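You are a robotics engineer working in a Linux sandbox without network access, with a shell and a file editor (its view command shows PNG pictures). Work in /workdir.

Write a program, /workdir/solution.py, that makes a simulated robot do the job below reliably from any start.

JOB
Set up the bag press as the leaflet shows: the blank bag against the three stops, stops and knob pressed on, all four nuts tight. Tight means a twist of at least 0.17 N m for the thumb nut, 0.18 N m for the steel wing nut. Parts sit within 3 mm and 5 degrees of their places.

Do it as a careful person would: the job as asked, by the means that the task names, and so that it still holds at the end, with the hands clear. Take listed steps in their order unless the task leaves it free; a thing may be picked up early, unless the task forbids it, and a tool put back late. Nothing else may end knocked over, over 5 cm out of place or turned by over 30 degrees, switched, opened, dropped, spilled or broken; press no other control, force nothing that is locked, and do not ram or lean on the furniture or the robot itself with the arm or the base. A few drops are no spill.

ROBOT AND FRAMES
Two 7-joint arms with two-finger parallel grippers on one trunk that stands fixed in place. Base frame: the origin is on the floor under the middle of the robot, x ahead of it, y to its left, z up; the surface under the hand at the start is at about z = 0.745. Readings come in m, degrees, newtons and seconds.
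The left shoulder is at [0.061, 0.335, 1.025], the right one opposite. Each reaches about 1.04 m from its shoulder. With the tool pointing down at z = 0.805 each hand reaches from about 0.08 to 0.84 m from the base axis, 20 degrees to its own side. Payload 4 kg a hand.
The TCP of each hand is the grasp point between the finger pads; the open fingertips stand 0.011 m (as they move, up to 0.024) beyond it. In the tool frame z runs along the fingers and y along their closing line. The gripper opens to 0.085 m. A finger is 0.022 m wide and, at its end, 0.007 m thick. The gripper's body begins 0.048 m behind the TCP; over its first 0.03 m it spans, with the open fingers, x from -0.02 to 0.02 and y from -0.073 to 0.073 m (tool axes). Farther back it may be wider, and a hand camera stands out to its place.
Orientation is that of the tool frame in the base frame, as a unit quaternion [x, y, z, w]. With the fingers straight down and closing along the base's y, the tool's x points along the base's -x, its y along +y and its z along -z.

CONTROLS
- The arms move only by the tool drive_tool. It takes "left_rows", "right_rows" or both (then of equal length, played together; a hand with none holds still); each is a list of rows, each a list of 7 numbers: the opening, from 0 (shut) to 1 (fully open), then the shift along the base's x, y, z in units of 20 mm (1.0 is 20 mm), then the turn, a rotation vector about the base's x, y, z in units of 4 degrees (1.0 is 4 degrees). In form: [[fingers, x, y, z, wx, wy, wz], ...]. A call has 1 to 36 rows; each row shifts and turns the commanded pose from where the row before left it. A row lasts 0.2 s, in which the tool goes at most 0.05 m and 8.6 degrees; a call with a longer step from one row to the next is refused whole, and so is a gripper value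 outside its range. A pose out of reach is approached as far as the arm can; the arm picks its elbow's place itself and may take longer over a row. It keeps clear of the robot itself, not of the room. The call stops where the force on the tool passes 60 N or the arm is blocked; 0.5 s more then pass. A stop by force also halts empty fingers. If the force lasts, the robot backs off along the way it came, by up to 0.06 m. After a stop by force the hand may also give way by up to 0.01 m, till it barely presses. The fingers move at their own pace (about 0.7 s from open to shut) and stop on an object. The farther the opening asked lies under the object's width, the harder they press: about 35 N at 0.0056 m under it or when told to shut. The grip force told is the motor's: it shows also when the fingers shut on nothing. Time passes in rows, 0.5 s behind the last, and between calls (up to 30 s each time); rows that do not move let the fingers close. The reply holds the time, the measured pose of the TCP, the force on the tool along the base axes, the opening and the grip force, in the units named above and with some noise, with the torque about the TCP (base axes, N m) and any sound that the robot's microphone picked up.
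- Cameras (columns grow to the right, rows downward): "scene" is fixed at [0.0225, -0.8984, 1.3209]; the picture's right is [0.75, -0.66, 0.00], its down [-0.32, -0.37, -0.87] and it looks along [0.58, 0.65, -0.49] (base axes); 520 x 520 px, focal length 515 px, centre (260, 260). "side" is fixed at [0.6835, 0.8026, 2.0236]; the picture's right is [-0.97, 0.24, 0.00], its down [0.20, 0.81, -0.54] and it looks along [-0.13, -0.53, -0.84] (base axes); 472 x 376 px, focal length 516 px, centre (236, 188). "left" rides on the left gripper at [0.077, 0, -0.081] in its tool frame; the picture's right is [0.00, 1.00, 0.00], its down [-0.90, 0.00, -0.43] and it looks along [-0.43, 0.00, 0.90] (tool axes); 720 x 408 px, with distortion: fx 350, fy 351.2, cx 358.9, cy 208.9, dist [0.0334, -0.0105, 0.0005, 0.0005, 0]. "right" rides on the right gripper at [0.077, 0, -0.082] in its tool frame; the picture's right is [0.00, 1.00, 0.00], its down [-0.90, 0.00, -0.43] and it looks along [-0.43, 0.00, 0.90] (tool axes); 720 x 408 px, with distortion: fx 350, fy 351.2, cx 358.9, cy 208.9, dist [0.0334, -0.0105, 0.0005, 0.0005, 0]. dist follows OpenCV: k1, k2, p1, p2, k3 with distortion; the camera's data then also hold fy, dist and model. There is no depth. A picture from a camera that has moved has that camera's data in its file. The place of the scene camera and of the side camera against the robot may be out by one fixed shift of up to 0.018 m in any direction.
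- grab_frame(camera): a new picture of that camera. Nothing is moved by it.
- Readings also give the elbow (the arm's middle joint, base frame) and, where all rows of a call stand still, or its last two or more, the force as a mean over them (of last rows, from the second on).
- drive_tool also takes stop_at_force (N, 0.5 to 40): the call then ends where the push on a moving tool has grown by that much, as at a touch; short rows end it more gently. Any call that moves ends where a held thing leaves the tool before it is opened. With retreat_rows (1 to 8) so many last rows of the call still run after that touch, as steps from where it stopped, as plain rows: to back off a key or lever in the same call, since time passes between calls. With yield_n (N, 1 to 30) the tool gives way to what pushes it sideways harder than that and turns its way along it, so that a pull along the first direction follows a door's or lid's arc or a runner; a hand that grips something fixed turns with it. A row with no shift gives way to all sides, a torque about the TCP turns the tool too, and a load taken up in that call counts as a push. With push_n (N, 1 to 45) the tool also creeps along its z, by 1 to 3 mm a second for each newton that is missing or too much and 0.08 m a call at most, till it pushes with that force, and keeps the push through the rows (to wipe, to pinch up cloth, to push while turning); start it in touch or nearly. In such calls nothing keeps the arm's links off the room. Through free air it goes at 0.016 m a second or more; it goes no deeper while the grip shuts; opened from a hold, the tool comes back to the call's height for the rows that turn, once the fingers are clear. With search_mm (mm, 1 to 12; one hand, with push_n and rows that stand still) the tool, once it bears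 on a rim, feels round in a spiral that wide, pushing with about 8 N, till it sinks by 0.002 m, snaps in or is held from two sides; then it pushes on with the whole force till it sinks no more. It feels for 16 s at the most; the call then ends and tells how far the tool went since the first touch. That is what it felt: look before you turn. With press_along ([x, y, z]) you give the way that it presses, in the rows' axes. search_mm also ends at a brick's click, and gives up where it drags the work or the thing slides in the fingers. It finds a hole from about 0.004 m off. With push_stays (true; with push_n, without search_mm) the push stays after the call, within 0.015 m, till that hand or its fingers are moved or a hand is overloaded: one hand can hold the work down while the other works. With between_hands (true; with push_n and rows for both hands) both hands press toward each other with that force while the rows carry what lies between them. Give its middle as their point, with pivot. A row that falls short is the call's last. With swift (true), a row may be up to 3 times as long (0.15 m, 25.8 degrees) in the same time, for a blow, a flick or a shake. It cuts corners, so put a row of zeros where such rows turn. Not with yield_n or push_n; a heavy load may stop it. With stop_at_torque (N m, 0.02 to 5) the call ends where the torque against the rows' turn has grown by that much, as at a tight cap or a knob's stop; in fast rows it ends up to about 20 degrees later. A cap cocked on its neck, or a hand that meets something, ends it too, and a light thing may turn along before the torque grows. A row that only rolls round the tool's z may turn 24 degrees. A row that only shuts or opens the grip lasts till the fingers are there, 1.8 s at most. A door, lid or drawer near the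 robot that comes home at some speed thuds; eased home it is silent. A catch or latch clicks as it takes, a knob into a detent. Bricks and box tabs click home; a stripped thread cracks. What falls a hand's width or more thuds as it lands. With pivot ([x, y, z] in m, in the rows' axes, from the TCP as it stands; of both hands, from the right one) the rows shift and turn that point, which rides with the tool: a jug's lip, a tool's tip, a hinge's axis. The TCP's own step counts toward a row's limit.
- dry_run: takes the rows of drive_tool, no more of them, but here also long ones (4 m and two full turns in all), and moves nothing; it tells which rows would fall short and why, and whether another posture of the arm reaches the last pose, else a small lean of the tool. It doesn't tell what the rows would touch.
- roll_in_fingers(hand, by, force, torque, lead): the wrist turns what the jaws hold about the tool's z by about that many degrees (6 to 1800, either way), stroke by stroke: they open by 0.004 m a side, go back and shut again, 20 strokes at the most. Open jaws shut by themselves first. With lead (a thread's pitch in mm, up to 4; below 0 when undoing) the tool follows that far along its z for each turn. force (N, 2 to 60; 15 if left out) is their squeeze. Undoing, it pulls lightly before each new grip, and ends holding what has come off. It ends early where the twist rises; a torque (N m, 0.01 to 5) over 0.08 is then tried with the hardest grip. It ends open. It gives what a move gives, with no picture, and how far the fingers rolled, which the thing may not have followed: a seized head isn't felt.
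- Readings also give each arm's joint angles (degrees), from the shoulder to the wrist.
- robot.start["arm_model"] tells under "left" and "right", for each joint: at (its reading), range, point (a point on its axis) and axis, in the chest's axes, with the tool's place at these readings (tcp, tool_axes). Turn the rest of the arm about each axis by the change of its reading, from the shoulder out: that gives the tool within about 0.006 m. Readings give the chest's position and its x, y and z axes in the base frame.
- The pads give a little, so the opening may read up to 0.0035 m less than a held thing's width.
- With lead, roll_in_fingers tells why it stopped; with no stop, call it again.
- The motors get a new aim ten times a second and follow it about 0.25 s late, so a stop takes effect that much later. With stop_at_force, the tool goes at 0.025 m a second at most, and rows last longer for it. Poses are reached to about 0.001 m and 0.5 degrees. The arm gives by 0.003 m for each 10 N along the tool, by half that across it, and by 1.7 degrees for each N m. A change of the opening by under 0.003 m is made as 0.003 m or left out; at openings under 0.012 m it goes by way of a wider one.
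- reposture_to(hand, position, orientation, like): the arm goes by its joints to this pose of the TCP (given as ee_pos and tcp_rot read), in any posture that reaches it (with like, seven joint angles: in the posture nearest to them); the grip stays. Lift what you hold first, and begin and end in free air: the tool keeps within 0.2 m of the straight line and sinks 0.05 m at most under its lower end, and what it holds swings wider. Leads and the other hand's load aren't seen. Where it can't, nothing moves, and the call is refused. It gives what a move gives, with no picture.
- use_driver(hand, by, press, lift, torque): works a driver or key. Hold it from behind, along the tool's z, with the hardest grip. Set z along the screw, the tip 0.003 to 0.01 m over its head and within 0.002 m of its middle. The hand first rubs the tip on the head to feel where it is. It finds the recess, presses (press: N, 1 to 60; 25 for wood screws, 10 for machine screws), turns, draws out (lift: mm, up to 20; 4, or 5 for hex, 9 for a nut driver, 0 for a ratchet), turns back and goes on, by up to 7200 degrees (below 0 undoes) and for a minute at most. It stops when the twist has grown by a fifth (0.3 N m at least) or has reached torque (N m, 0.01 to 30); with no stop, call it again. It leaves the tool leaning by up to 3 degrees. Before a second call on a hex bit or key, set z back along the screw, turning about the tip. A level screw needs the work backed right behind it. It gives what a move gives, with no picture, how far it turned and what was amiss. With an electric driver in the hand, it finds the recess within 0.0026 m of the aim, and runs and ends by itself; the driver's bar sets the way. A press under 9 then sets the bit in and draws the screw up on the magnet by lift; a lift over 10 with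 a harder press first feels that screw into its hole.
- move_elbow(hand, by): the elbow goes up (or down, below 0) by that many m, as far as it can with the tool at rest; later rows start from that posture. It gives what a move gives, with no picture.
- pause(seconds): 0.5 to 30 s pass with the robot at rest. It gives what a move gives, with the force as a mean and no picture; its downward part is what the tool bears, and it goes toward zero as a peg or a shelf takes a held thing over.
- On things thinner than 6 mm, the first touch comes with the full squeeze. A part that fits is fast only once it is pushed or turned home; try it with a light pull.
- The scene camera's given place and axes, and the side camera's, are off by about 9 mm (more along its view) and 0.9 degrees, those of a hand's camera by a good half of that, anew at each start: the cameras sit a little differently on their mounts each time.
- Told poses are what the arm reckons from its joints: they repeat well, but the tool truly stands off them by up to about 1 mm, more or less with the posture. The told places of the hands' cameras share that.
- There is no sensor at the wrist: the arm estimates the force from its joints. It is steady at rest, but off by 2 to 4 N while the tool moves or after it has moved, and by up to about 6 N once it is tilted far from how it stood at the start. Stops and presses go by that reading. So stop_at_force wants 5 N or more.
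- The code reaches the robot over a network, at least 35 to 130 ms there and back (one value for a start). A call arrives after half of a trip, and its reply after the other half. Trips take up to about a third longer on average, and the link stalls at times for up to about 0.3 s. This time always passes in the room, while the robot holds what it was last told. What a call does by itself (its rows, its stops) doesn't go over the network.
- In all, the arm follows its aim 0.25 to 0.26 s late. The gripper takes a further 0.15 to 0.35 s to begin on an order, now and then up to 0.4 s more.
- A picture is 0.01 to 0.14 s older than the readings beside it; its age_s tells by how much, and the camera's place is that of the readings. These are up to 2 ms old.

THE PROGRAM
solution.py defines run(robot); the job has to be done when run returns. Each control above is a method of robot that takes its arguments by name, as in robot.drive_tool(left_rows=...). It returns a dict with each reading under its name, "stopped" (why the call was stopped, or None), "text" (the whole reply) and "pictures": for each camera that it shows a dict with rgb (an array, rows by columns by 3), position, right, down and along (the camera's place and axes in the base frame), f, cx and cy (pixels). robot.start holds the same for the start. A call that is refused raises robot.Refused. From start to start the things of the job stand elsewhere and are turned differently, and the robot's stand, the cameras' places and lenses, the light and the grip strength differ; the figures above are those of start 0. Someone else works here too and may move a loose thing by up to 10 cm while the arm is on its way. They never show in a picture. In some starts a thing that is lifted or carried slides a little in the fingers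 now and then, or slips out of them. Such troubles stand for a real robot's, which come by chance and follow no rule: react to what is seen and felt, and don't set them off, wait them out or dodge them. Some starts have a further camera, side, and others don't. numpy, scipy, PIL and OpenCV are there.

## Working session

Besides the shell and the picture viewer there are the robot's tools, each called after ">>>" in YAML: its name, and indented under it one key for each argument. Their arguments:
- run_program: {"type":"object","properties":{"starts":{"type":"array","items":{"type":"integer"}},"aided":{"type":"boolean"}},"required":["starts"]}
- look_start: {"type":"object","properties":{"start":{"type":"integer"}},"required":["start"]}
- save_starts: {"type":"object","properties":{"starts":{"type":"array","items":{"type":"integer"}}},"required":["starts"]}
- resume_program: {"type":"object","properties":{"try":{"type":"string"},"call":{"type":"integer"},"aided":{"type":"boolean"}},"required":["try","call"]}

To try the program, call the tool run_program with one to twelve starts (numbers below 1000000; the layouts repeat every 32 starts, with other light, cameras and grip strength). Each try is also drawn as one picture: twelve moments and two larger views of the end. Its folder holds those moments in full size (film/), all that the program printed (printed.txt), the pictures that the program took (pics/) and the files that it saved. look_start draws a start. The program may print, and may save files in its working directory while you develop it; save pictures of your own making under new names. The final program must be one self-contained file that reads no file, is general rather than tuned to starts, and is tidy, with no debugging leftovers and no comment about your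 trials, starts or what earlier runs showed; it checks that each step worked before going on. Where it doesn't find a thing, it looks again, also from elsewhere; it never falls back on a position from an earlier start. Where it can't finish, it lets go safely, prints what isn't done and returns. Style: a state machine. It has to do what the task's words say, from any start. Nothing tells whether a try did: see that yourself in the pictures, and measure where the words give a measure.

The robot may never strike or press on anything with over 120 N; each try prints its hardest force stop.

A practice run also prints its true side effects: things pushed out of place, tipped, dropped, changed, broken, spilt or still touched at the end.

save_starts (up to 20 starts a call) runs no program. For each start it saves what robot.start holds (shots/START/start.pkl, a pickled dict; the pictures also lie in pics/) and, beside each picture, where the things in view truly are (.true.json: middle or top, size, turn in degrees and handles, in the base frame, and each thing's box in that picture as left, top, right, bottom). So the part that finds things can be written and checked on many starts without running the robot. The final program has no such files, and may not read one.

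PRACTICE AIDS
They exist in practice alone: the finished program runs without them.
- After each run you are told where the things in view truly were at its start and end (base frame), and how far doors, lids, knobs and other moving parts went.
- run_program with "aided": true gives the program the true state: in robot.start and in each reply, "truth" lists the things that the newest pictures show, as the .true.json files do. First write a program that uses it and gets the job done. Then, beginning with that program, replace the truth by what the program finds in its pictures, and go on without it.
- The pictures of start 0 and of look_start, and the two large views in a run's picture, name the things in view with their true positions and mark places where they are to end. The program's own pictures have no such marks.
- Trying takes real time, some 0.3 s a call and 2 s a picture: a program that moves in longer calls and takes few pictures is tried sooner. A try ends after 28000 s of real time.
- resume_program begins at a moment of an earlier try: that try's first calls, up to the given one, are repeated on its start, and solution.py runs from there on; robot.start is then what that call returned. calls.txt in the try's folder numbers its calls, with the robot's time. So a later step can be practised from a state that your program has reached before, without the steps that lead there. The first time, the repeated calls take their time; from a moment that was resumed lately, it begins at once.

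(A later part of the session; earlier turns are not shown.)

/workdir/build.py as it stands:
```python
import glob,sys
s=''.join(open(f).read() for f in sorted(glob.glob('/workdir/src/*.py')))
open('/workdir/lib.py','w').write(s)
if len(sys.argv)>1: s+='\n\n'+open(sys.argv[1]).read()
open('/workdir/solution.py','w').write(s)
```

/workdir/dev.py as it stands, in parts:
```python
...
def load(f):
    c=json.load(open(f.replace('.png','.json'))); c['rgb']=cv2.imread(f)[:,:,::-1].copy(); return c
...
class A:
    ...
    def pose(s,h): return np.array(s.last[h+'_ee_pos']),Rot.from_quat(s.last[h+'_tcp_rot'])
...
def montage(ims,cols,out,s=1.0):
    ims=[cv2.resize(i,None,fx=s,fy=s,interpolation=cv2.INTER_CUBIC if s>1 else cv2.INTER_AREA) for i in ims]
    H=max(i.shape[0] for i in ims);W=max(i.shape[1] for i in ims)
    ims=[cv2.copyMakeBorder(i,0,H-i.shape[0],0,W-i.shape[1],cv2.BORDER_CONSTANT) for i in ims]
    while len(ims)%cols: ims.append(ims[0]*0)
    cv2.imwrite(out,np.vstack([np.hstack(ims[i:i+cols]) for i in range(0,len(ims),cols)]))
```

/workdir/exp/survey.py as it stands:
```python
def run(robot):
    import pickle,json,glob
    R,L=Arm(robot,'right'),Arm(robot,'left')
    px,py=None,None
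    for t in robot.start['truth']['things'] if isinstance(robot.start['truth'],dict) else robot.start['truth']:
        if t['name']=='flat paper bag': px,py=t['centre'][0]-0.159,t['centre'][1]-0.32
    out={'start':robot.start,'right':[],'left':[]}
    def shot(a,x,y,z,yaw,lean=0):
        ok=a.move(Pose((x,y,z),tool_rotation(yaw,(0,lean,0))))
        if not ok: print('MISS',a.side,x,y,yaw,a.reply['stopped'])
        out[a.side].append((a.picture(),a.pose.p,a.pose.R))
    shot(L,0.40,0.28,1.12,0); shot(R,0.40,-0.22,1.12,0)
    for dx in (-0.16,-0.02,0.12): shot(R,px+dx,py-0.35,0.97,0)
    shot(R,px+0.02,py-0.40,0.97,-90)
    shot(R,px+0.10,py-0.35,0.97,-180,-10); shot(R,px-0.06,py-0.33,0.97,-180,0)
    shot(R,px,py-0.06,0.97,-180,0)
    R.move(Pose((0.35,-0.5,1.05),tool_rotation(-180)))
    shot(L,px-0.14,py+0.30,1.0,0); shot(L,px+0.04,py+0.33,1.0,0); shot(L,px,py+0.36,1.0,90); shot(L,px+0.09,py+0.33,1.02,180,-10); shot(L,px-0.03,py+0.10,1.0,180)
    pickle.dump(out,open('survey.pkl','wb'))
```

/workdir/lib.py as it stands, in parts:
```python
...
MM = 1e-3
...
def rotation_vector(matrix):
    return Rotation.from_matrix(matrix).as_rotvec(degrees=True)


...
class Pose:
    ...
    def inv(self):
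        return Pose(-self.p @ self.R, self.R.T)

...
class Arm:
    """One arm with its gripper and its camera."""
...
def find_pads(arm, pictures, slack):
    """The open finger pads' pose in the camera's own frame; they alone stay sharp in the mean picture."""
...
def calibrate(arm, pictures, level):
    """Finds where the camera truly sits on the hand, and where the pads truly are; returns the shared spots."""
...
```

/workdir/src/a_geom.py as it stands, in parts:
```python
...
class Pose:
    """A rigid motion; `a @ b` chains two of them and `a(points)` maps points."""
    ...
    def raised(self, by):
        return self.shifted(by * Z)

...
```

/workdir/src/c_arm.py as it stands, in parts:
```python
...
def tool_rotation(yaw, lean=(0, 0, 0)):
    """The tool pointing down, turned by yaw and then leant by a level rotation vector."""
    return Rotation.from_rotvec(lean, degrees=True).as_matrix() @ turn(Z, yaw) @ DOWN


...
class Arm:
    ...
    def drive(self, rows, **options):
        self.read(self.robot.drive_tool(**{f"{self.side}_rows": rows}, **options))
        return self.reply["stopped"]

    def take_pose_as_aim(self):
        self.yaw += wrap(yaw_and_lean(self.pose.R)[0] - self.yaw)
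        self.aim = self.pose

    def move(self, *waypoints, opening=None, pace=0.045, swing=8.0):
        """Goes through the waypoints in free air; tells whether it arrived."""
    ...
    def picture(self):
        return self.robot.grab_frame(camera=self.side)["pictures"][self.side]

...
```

View /workdir/start0/pics/000_scene.png

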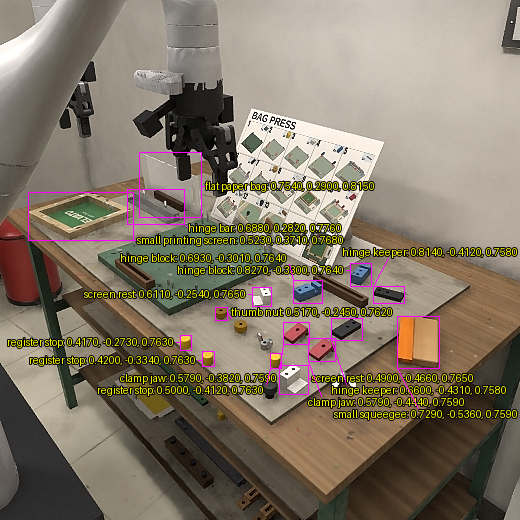

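```bash
cd /workdir && ls runs runs/008_start34 start0/pics shots/0 shots/0/pics; cat > tmp/s1.py <<'E'
import pickle,sys,numpy as np
from dev import montage
d=pickle.load(open(sys.argv[1]+'/survey.pkl','rb'))
ims=[p['rgb'][:,:,::-1] for h in ('right','left') for p,_,_ in d[h]]
montage(ims,3,'tmp/a.png',0.75)
print(d['start']['pictures'].keys())
E
./py tmp/s1.py runs/008_start34
```

```text
runs:
003_start0
004_start1
005_start0
006_start0
007_start0
008_start34
008_start36

runs/008_start34:
calls.txt
film
film.png
pics
printed.txt
solution.py
survey.pkl

shots/0:
pics
start.pkl

shots/0/pics:
000_left.json
000_left.png
000_left.true.json
000_right.json
000_right.png
000_right.true.json
000_scene.json
000_scene.png
000_scene.true.json
000_side.json
000_side.png
000_side.true.json

start0/pics:
000_left.json
000_left.png
000_right.json
000_right.png
000_scene.json
000_scene.png
000_side.json
000_side.png
dict_keys(['scene', 'right', 'left', 'side'])
```

View /workdir/tmp/a.png

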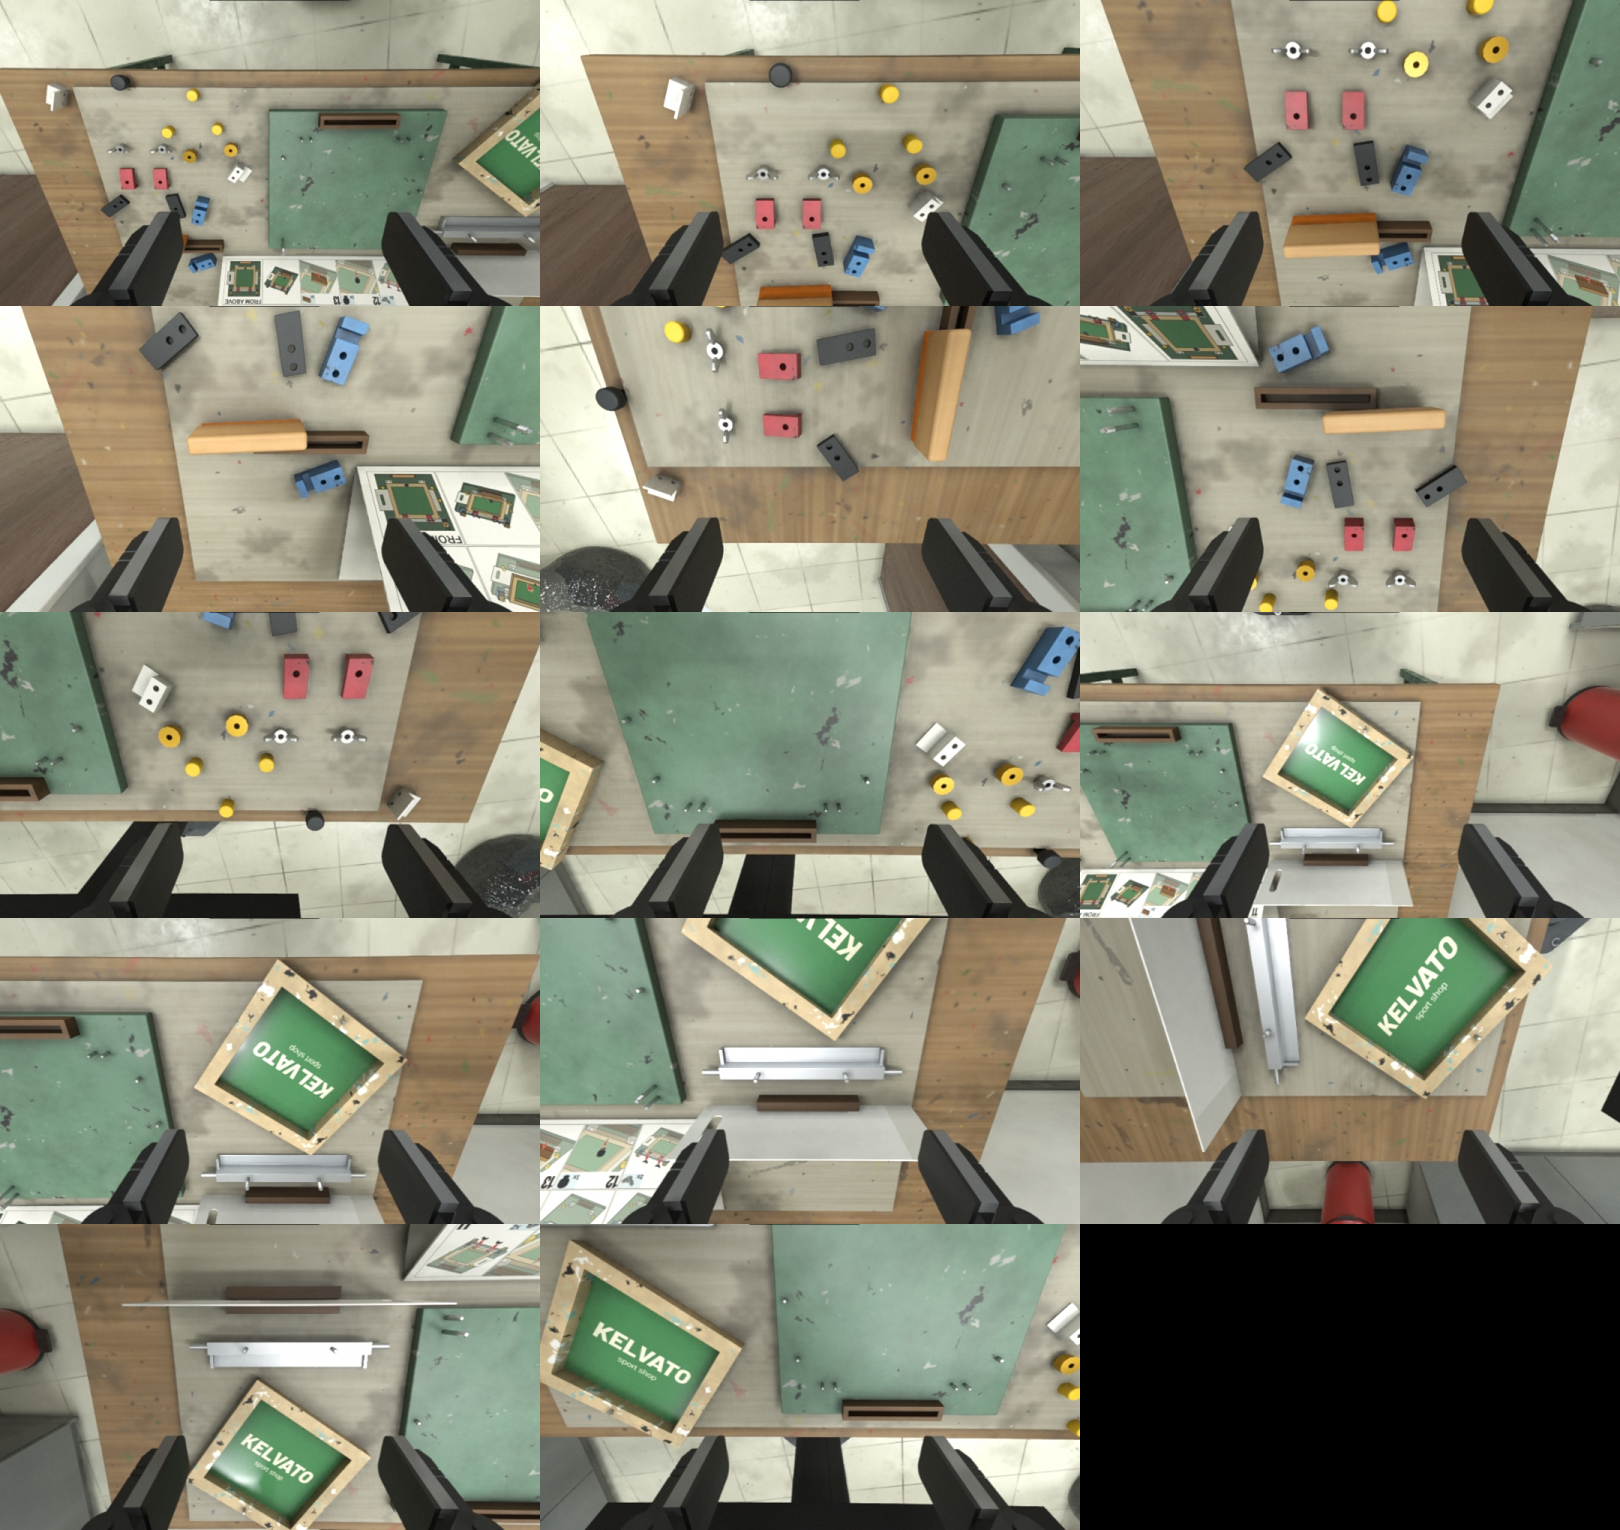

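```bash
cd /workdir && python3 build.py exp/survey.py && cat > tmp/cal.py <<'E'
import pickle,sys,time,numpy as np
from lib import *
class Rb: pass
for run in sys.argv[1:]:
  d=pickle.load(open(run+'/survey.pkl','rb'))
  rb=Rb(); rb.start=d['start']
  for h in ('right','left'):
    a=Arm(rb,h); t=time.time()
    pics=[p for p,_,_ in d[h]]
    pads,score=find_pads(a,pics,(6,6,6,.3,.3,.5)); m=a.told_camera.inv@pads.inv
    print(h,'pads',np.round(m.p/MM,2),np.round(rotation_vector(m.R),2),round(score,2))
    spots=calibrate(a,pics,0.754)
    print('   mount',np.round(a.mount.p/MM,2),np.round(rotation_vector(a.mount.R),2),'pads',np.round(a.pads.p/MM,2),len(spots),round(time.time()-t,1))
    z=spots[:,2]; hist,e=np.histogram(z,np.arange(.735,.79,.001)); print([(round(x,3),int(n)) for x,n in zip(e,hist) if n>3])
E
./py tmp/cal.py runs/008_start34 runs/008_start36; tail -c 3000 runs/008_start34/printed.txt
```

```text
right pads [-5.03  3.7   0.64] [ 0.11 -0.03  0.1 ] 0.36
   mount [-5.12  1.43  2.44] [ 0.08 -0.12 -0.02] pads [ 1.29 -0.13 -3.57] 78 2.0
[(np.float64(0.747), 14), (np.float64(0.748), 17), (np.float64(0.756), 16), (np.float64(0.757), 14), (np.float64(0.768), 5)]
left pads [-6.46 -0.74  1.73] [ 0.01 -0.14 -0.03] 0.62
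   mount [-4.98 -3.14  3.69] [ 0.13 -0.49  0.12] pads [1.42 0.66 3.07] 152 1.6
[(np.float64(0.739), 10), (np.float64(0.748), 18), (np.float64(0.749), 63), (np.float64(0.766), 10), (np.float64(0.768), 45)]
right pads [ 0.86 -2.12  2.64] [-0.04 -0.04 -0.15] 0.6
   mount [ 0.32 -3.33  4.49] [-0.39 -0.01 -0.26] pads [-0.1  -0.37  1.51] 94 1.7
[(np.float64(0.741), 14), (np.float64(0.742), 15), (np.float64(0.75), 21), (np.float64(0.751), 21), (np.float64(0.752), 5), (np.float64(0.768), 4)]
left pads [-3.18 -2.01 -2.61] [-0.    0.05  0.45] 0.66
   mount [-3.47 -4.22  1.15] [0.34 0.03 0.56] pads [ 0.83 -0.41  4.79] 192 1.5
[(np.float64(0.738), 12), (np.float64(0.746), 6), (np.float64(0.747), 16), (np.float64(0.748), 62), (np.float64(0.764), 5), (np.float64(0.765), 26), (np.float64(0.766), 8), (np.float64(0.767), 51)]
```

```bash
cd /workdir && python3 -c "
import json
d=json.load(open('shots/0/pics/000_scene.true.json'))
d=d['things'] if isinstance(d,dict) else d
for t in d: print({k:v for k,v in t.items() if k!='box'})
" | cut -c1-260; cat runs/008_start34/calls.txt | head -8; ls tmp
```

```text
{'name': 'screen rest', 'centre': [0.611, -0.254, 0.765], 'size': [0.032, 0.033, 0.022], 'yaw': 60.0, 'tilt': 0, 'foot_top_z': [0.754, 0.776]}
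{'name': 'screen rest', 'centre': [0.49, -0.466, 0.765], 'size': [0.032, 0.033, 0.022], 'yaw': -176.0, 'tilt': 0, 'foot_top_z': [0.754, 0.776]}
{'name': 'hinge block', 'centre': [0.827, -0.33, 0.764], 'size': [0.024, 0.056, 0.021], 'yaw': 106.0, 'tilt': 0, 'foot_top_z': [0.754, 0.775]}
{'name': 'hinge block', 'centre': [0.693, -0.301, 0.764], 'size': [0.024, 0.056, 0.021], 'yaw': 83.0, 'tilt': 0, 'foot_top_z': [0.754, 0.775]}
{'name': 'hinge bar', 'centre': [0.688, 0.282, 0.776], 'size': [0.258, 0.036, 0.044], 'yaw': -90.0, 'tilt': 0, 'foot_top_z': [0.754, 0.798]}
{'name': 'hinge keeper', 'centre': [0.814, -0.412, 0.758], 'size': [0.024, 0.056, 0.009], 'yaw': 20.0, 'tilt': 0, 'foot_top_z': [0.754, 0.763]}
{'name': 'hinge keeper', 'centre': [0.66, -0.431, 0.758], 'size': [0.024, 0.056, 0.009], 'yaw': -90.0, 'tilt': 0, 'foot_top_z': [0.754, 0.763]}
{'name': 'flat paper bag', 'centre': [0.754, 0.29, 0.815], 'size': [0.29, 0.115, 0.001], 'yaw': -90.0, 'tilt': 93, 'foot_top_z': [0.758, 0.873]}
{'name': 'small printing screen', 'centre': [0.523, 0.371, 0.768], 'size': [0.2, 0.19, 0.029], 'yaw': 98.0, 'tilt': 0, 'foot_top_z': [0.754, 0.783]}
{'name': 'clamp jaw', 'centre': [0.579, -0.382, 0.759], 'size': [0.024, 0.04, 0.017], 'yaw': -90.0, 'tilt': 13, 'foot_top_z': [0.746, 0.772]}
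{'name': 'clamp jaw', 'centre': [0.579, -0.444, 0.759], 'size': [0.024, 0.04, 0.017], 'yaw': -90.0, 'tilt': 13, 'foot_top_z': [0.746, 0.772]}
{'name': 'small squeegee', 'centre': [0.729, -0.536, 0.759], 'size': [0.112, 0.018, 0.066], 'yaw': -147.0, 'tilt': 90, 'foot_top_z': [0.745, 0.772]}
{'name': 'register stop', 'centre': [0.417, -0.273, 0.763], 'size': [0.018, 0.018, 0.018], 'yaw': -64.0, 'tilt': 0, 'foot_top_z': [0.754, 0.772]}
{'name': 'register stop', 'centre': [0.42, -0.334, 0.763], 'size': [0.018, 0.018, 0.018], 'yaw': 60.0, 'tilt': 0, 'foot_top_z': [0.754, 0.772]}
{'name': 'register stop', 'centre': [0.5, -0.412, 0.763], 'size': [0.018, 0.018, 0.018], 'yaw': -141.0, 'tilt': 0, 'foot_top_z': [0.754, 0.772]}
{'name': 'thumb nut', 'centre': [0.517, -0.245, 0.762], 'size': [0.024, 0.024, 0.016], 'yaw': -90.0, 'tilt': 0, 'foot_top_z': [0.754, 0.77]}
1 1.7 s drive_tool
2 1.8 s grab_frame
3 3.0 s drive_tool
4 3.0 s grab_frame
5 5.6 s drive_tool
6 5.7 s grab_frame
7 7.8 s drive_tool
8 7.9 s grab_frame
b.png
ba.py
ba_left.pkl
ba_right.pkl
cal.py
g1.py
g2.py
g3.py
g4.py
g5.py
g6.py
g7.py
g8.py
m.py
s1.py
t.py
t2.py
```

```bash
cd /workdir && python3 -c "
import json,glob
for s in range(32):
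    T={}
    for f in sorted(glob.glob(f'shots/{s}/pics/*.true.json')):
        d=json.load(open(f)); d=d['things'] if isinstance(d,dict) else d
        for t in d: T[(t['name'],tuple(t['centre']))]=t
    b=[t for t in T.values() if 'bag' in t['name']][0]
    odd=[(t['name'].split()[-1],t['tilt']) for t in T.values() if t['tilt']>3 and 'bag' not in t['name'] and not ('jaw' in t['name'] and t['tilt']==13)]
    print(s,round(b['centre'][0]-.159,3),round(b['centre'][1]-.32,3),odd,len(T))
"
```

```text
0 0.595 -0.03 [('squeegee', 90)] 16
1 0.545 -0.03 [] 16
2 0.595 -0.08 [('rest', 90)] 16
3 0.545 -0.03 [] 16
4 0.445 -0.08 [('stop', 88)] 16
5 0.545 -0.08 [] 16
6 0.545 -0.03 [('rest', 24)] 16
7 0.545 0.02 [('rest', 90), ('block', 17), ('keeper', 25)] 16
8 0.495 -0.03 [] 16
9 0.545 -0.03 [] 16
10 0.545 0.02 [] 16
11 0.645 -0.08 [('rest', 15)] 16
12 0.545 -0.03 [] 16
13 0.545 -0.08 [] 16
14 0.645 0.07 [('block', 17)] 16
15 0.645 -0.03 [('keeper', 20)] 16
16 0.645 0.02 [] 16
17 0.595 0.02 [('rest', 25)] 16
18 0.595 -0.08 [] 16
19 0.495 0.02 [('block', 32)] 16
20 0.495 0.07 [] 16
21 0.495 -0.13 [] 16
22 0.545 -0.13 [] 16
23 0.645 -0.13 [] 16
24 0.545 -0.13 [('rest', 23)] 16
25 0.595 0.02 [('rest', 18)] 16
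26 0.545 0.02 [] 16
27 0.445 -0.08 [] 16
28 0.595 -0.03 [] 16
29 0.545 -0.03 [] 16
30 0.445 -0.08 [('rest', 24)] 16
31 0.495 -0.03 [('squeegee', 90)] 16
```

```bash
cd /workdir && cat > exp/survey.py <<'E'
def run(robot):
    import pickle,json,glob
    R,L=Arm(robot,'right'),Arm(robot,'left')
    px,py=None,None
    for t in robot.start['truth']['things'] if isinstance(robot.start['truth'],dict) else robot.start['truth']:
        if t['name']=='flat paper bag': px,py=t['centre'][0]-0.159,t['centre'][1]-0.32
    out={'start':robot.start,'right':[],'left':[],'plate':(px,py)}
    def shot(a,x,y,z,yaw,lean=0):
        ok=a.move(Pose((x,y,z),tool_rotation(yaw,(0,lean,0))))
        if not ok: print('MISS',a.side,x,y,yaw,a.reply['stopped'])
        out[a.side].append((a.picture(),a.pose.p,a.pose.R))
    def touch(a):
        a.move(Pose((px-0.03,py,0.82),a.aim.R if 0 else tool_rotation(-180)),opening=0)
        a.drive([[0,0,0,-0.5,0,0,0]]*4,stop_at_force=6)
        out[a.side+'_touch']=(a.pose.p,a.force); a.take_pose_as_aim()
        print(a.side,a.pose.p,a.force)
        a.move(a.aim.raised(0.05)); out[a.side+'_shut']=a.picture(); a.move(a.aim.raised(0.12),opening=0.085)
    shot(L,0.40,0.28,1.12,0); shot(R,0.40,-0.22,1.12,0)
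    for dx in (-0.17,-0.02,0.10): shot(R,px+dx,py-0.38,0.95,0)
    shot(R,px,py-0.42,0.95,-90)
    for dx in (0.16,0.02,-0.12): shot(R,px+dx,py-0.38,0.94,-180,-22)
    shot(R,px-0.03,py-0.06,0.95,-180,-22)
    touch(R)
    R.move(Pose((0.35,-0.5,1.05),tool_rotation(-180)))
    shot(L,px-0.14,py+0.34,0.98,0); shot(L,px+0.04,py+0.34,0.98,0); shot(L,px,py+0.40,0.98,90); shot(L,px+0.16,py+0.34,0.98,180,-22); shot(L,px-0.04,py+0.34,0.96,180,-22);shot(L,px-0.03,py+0.06,0.95,180,-22)
    touch(L)
    pickle.dump(out,open('survey.pkl','wb'))
E
python3 build.py exp/survey.py
```

```text
(no output)
```

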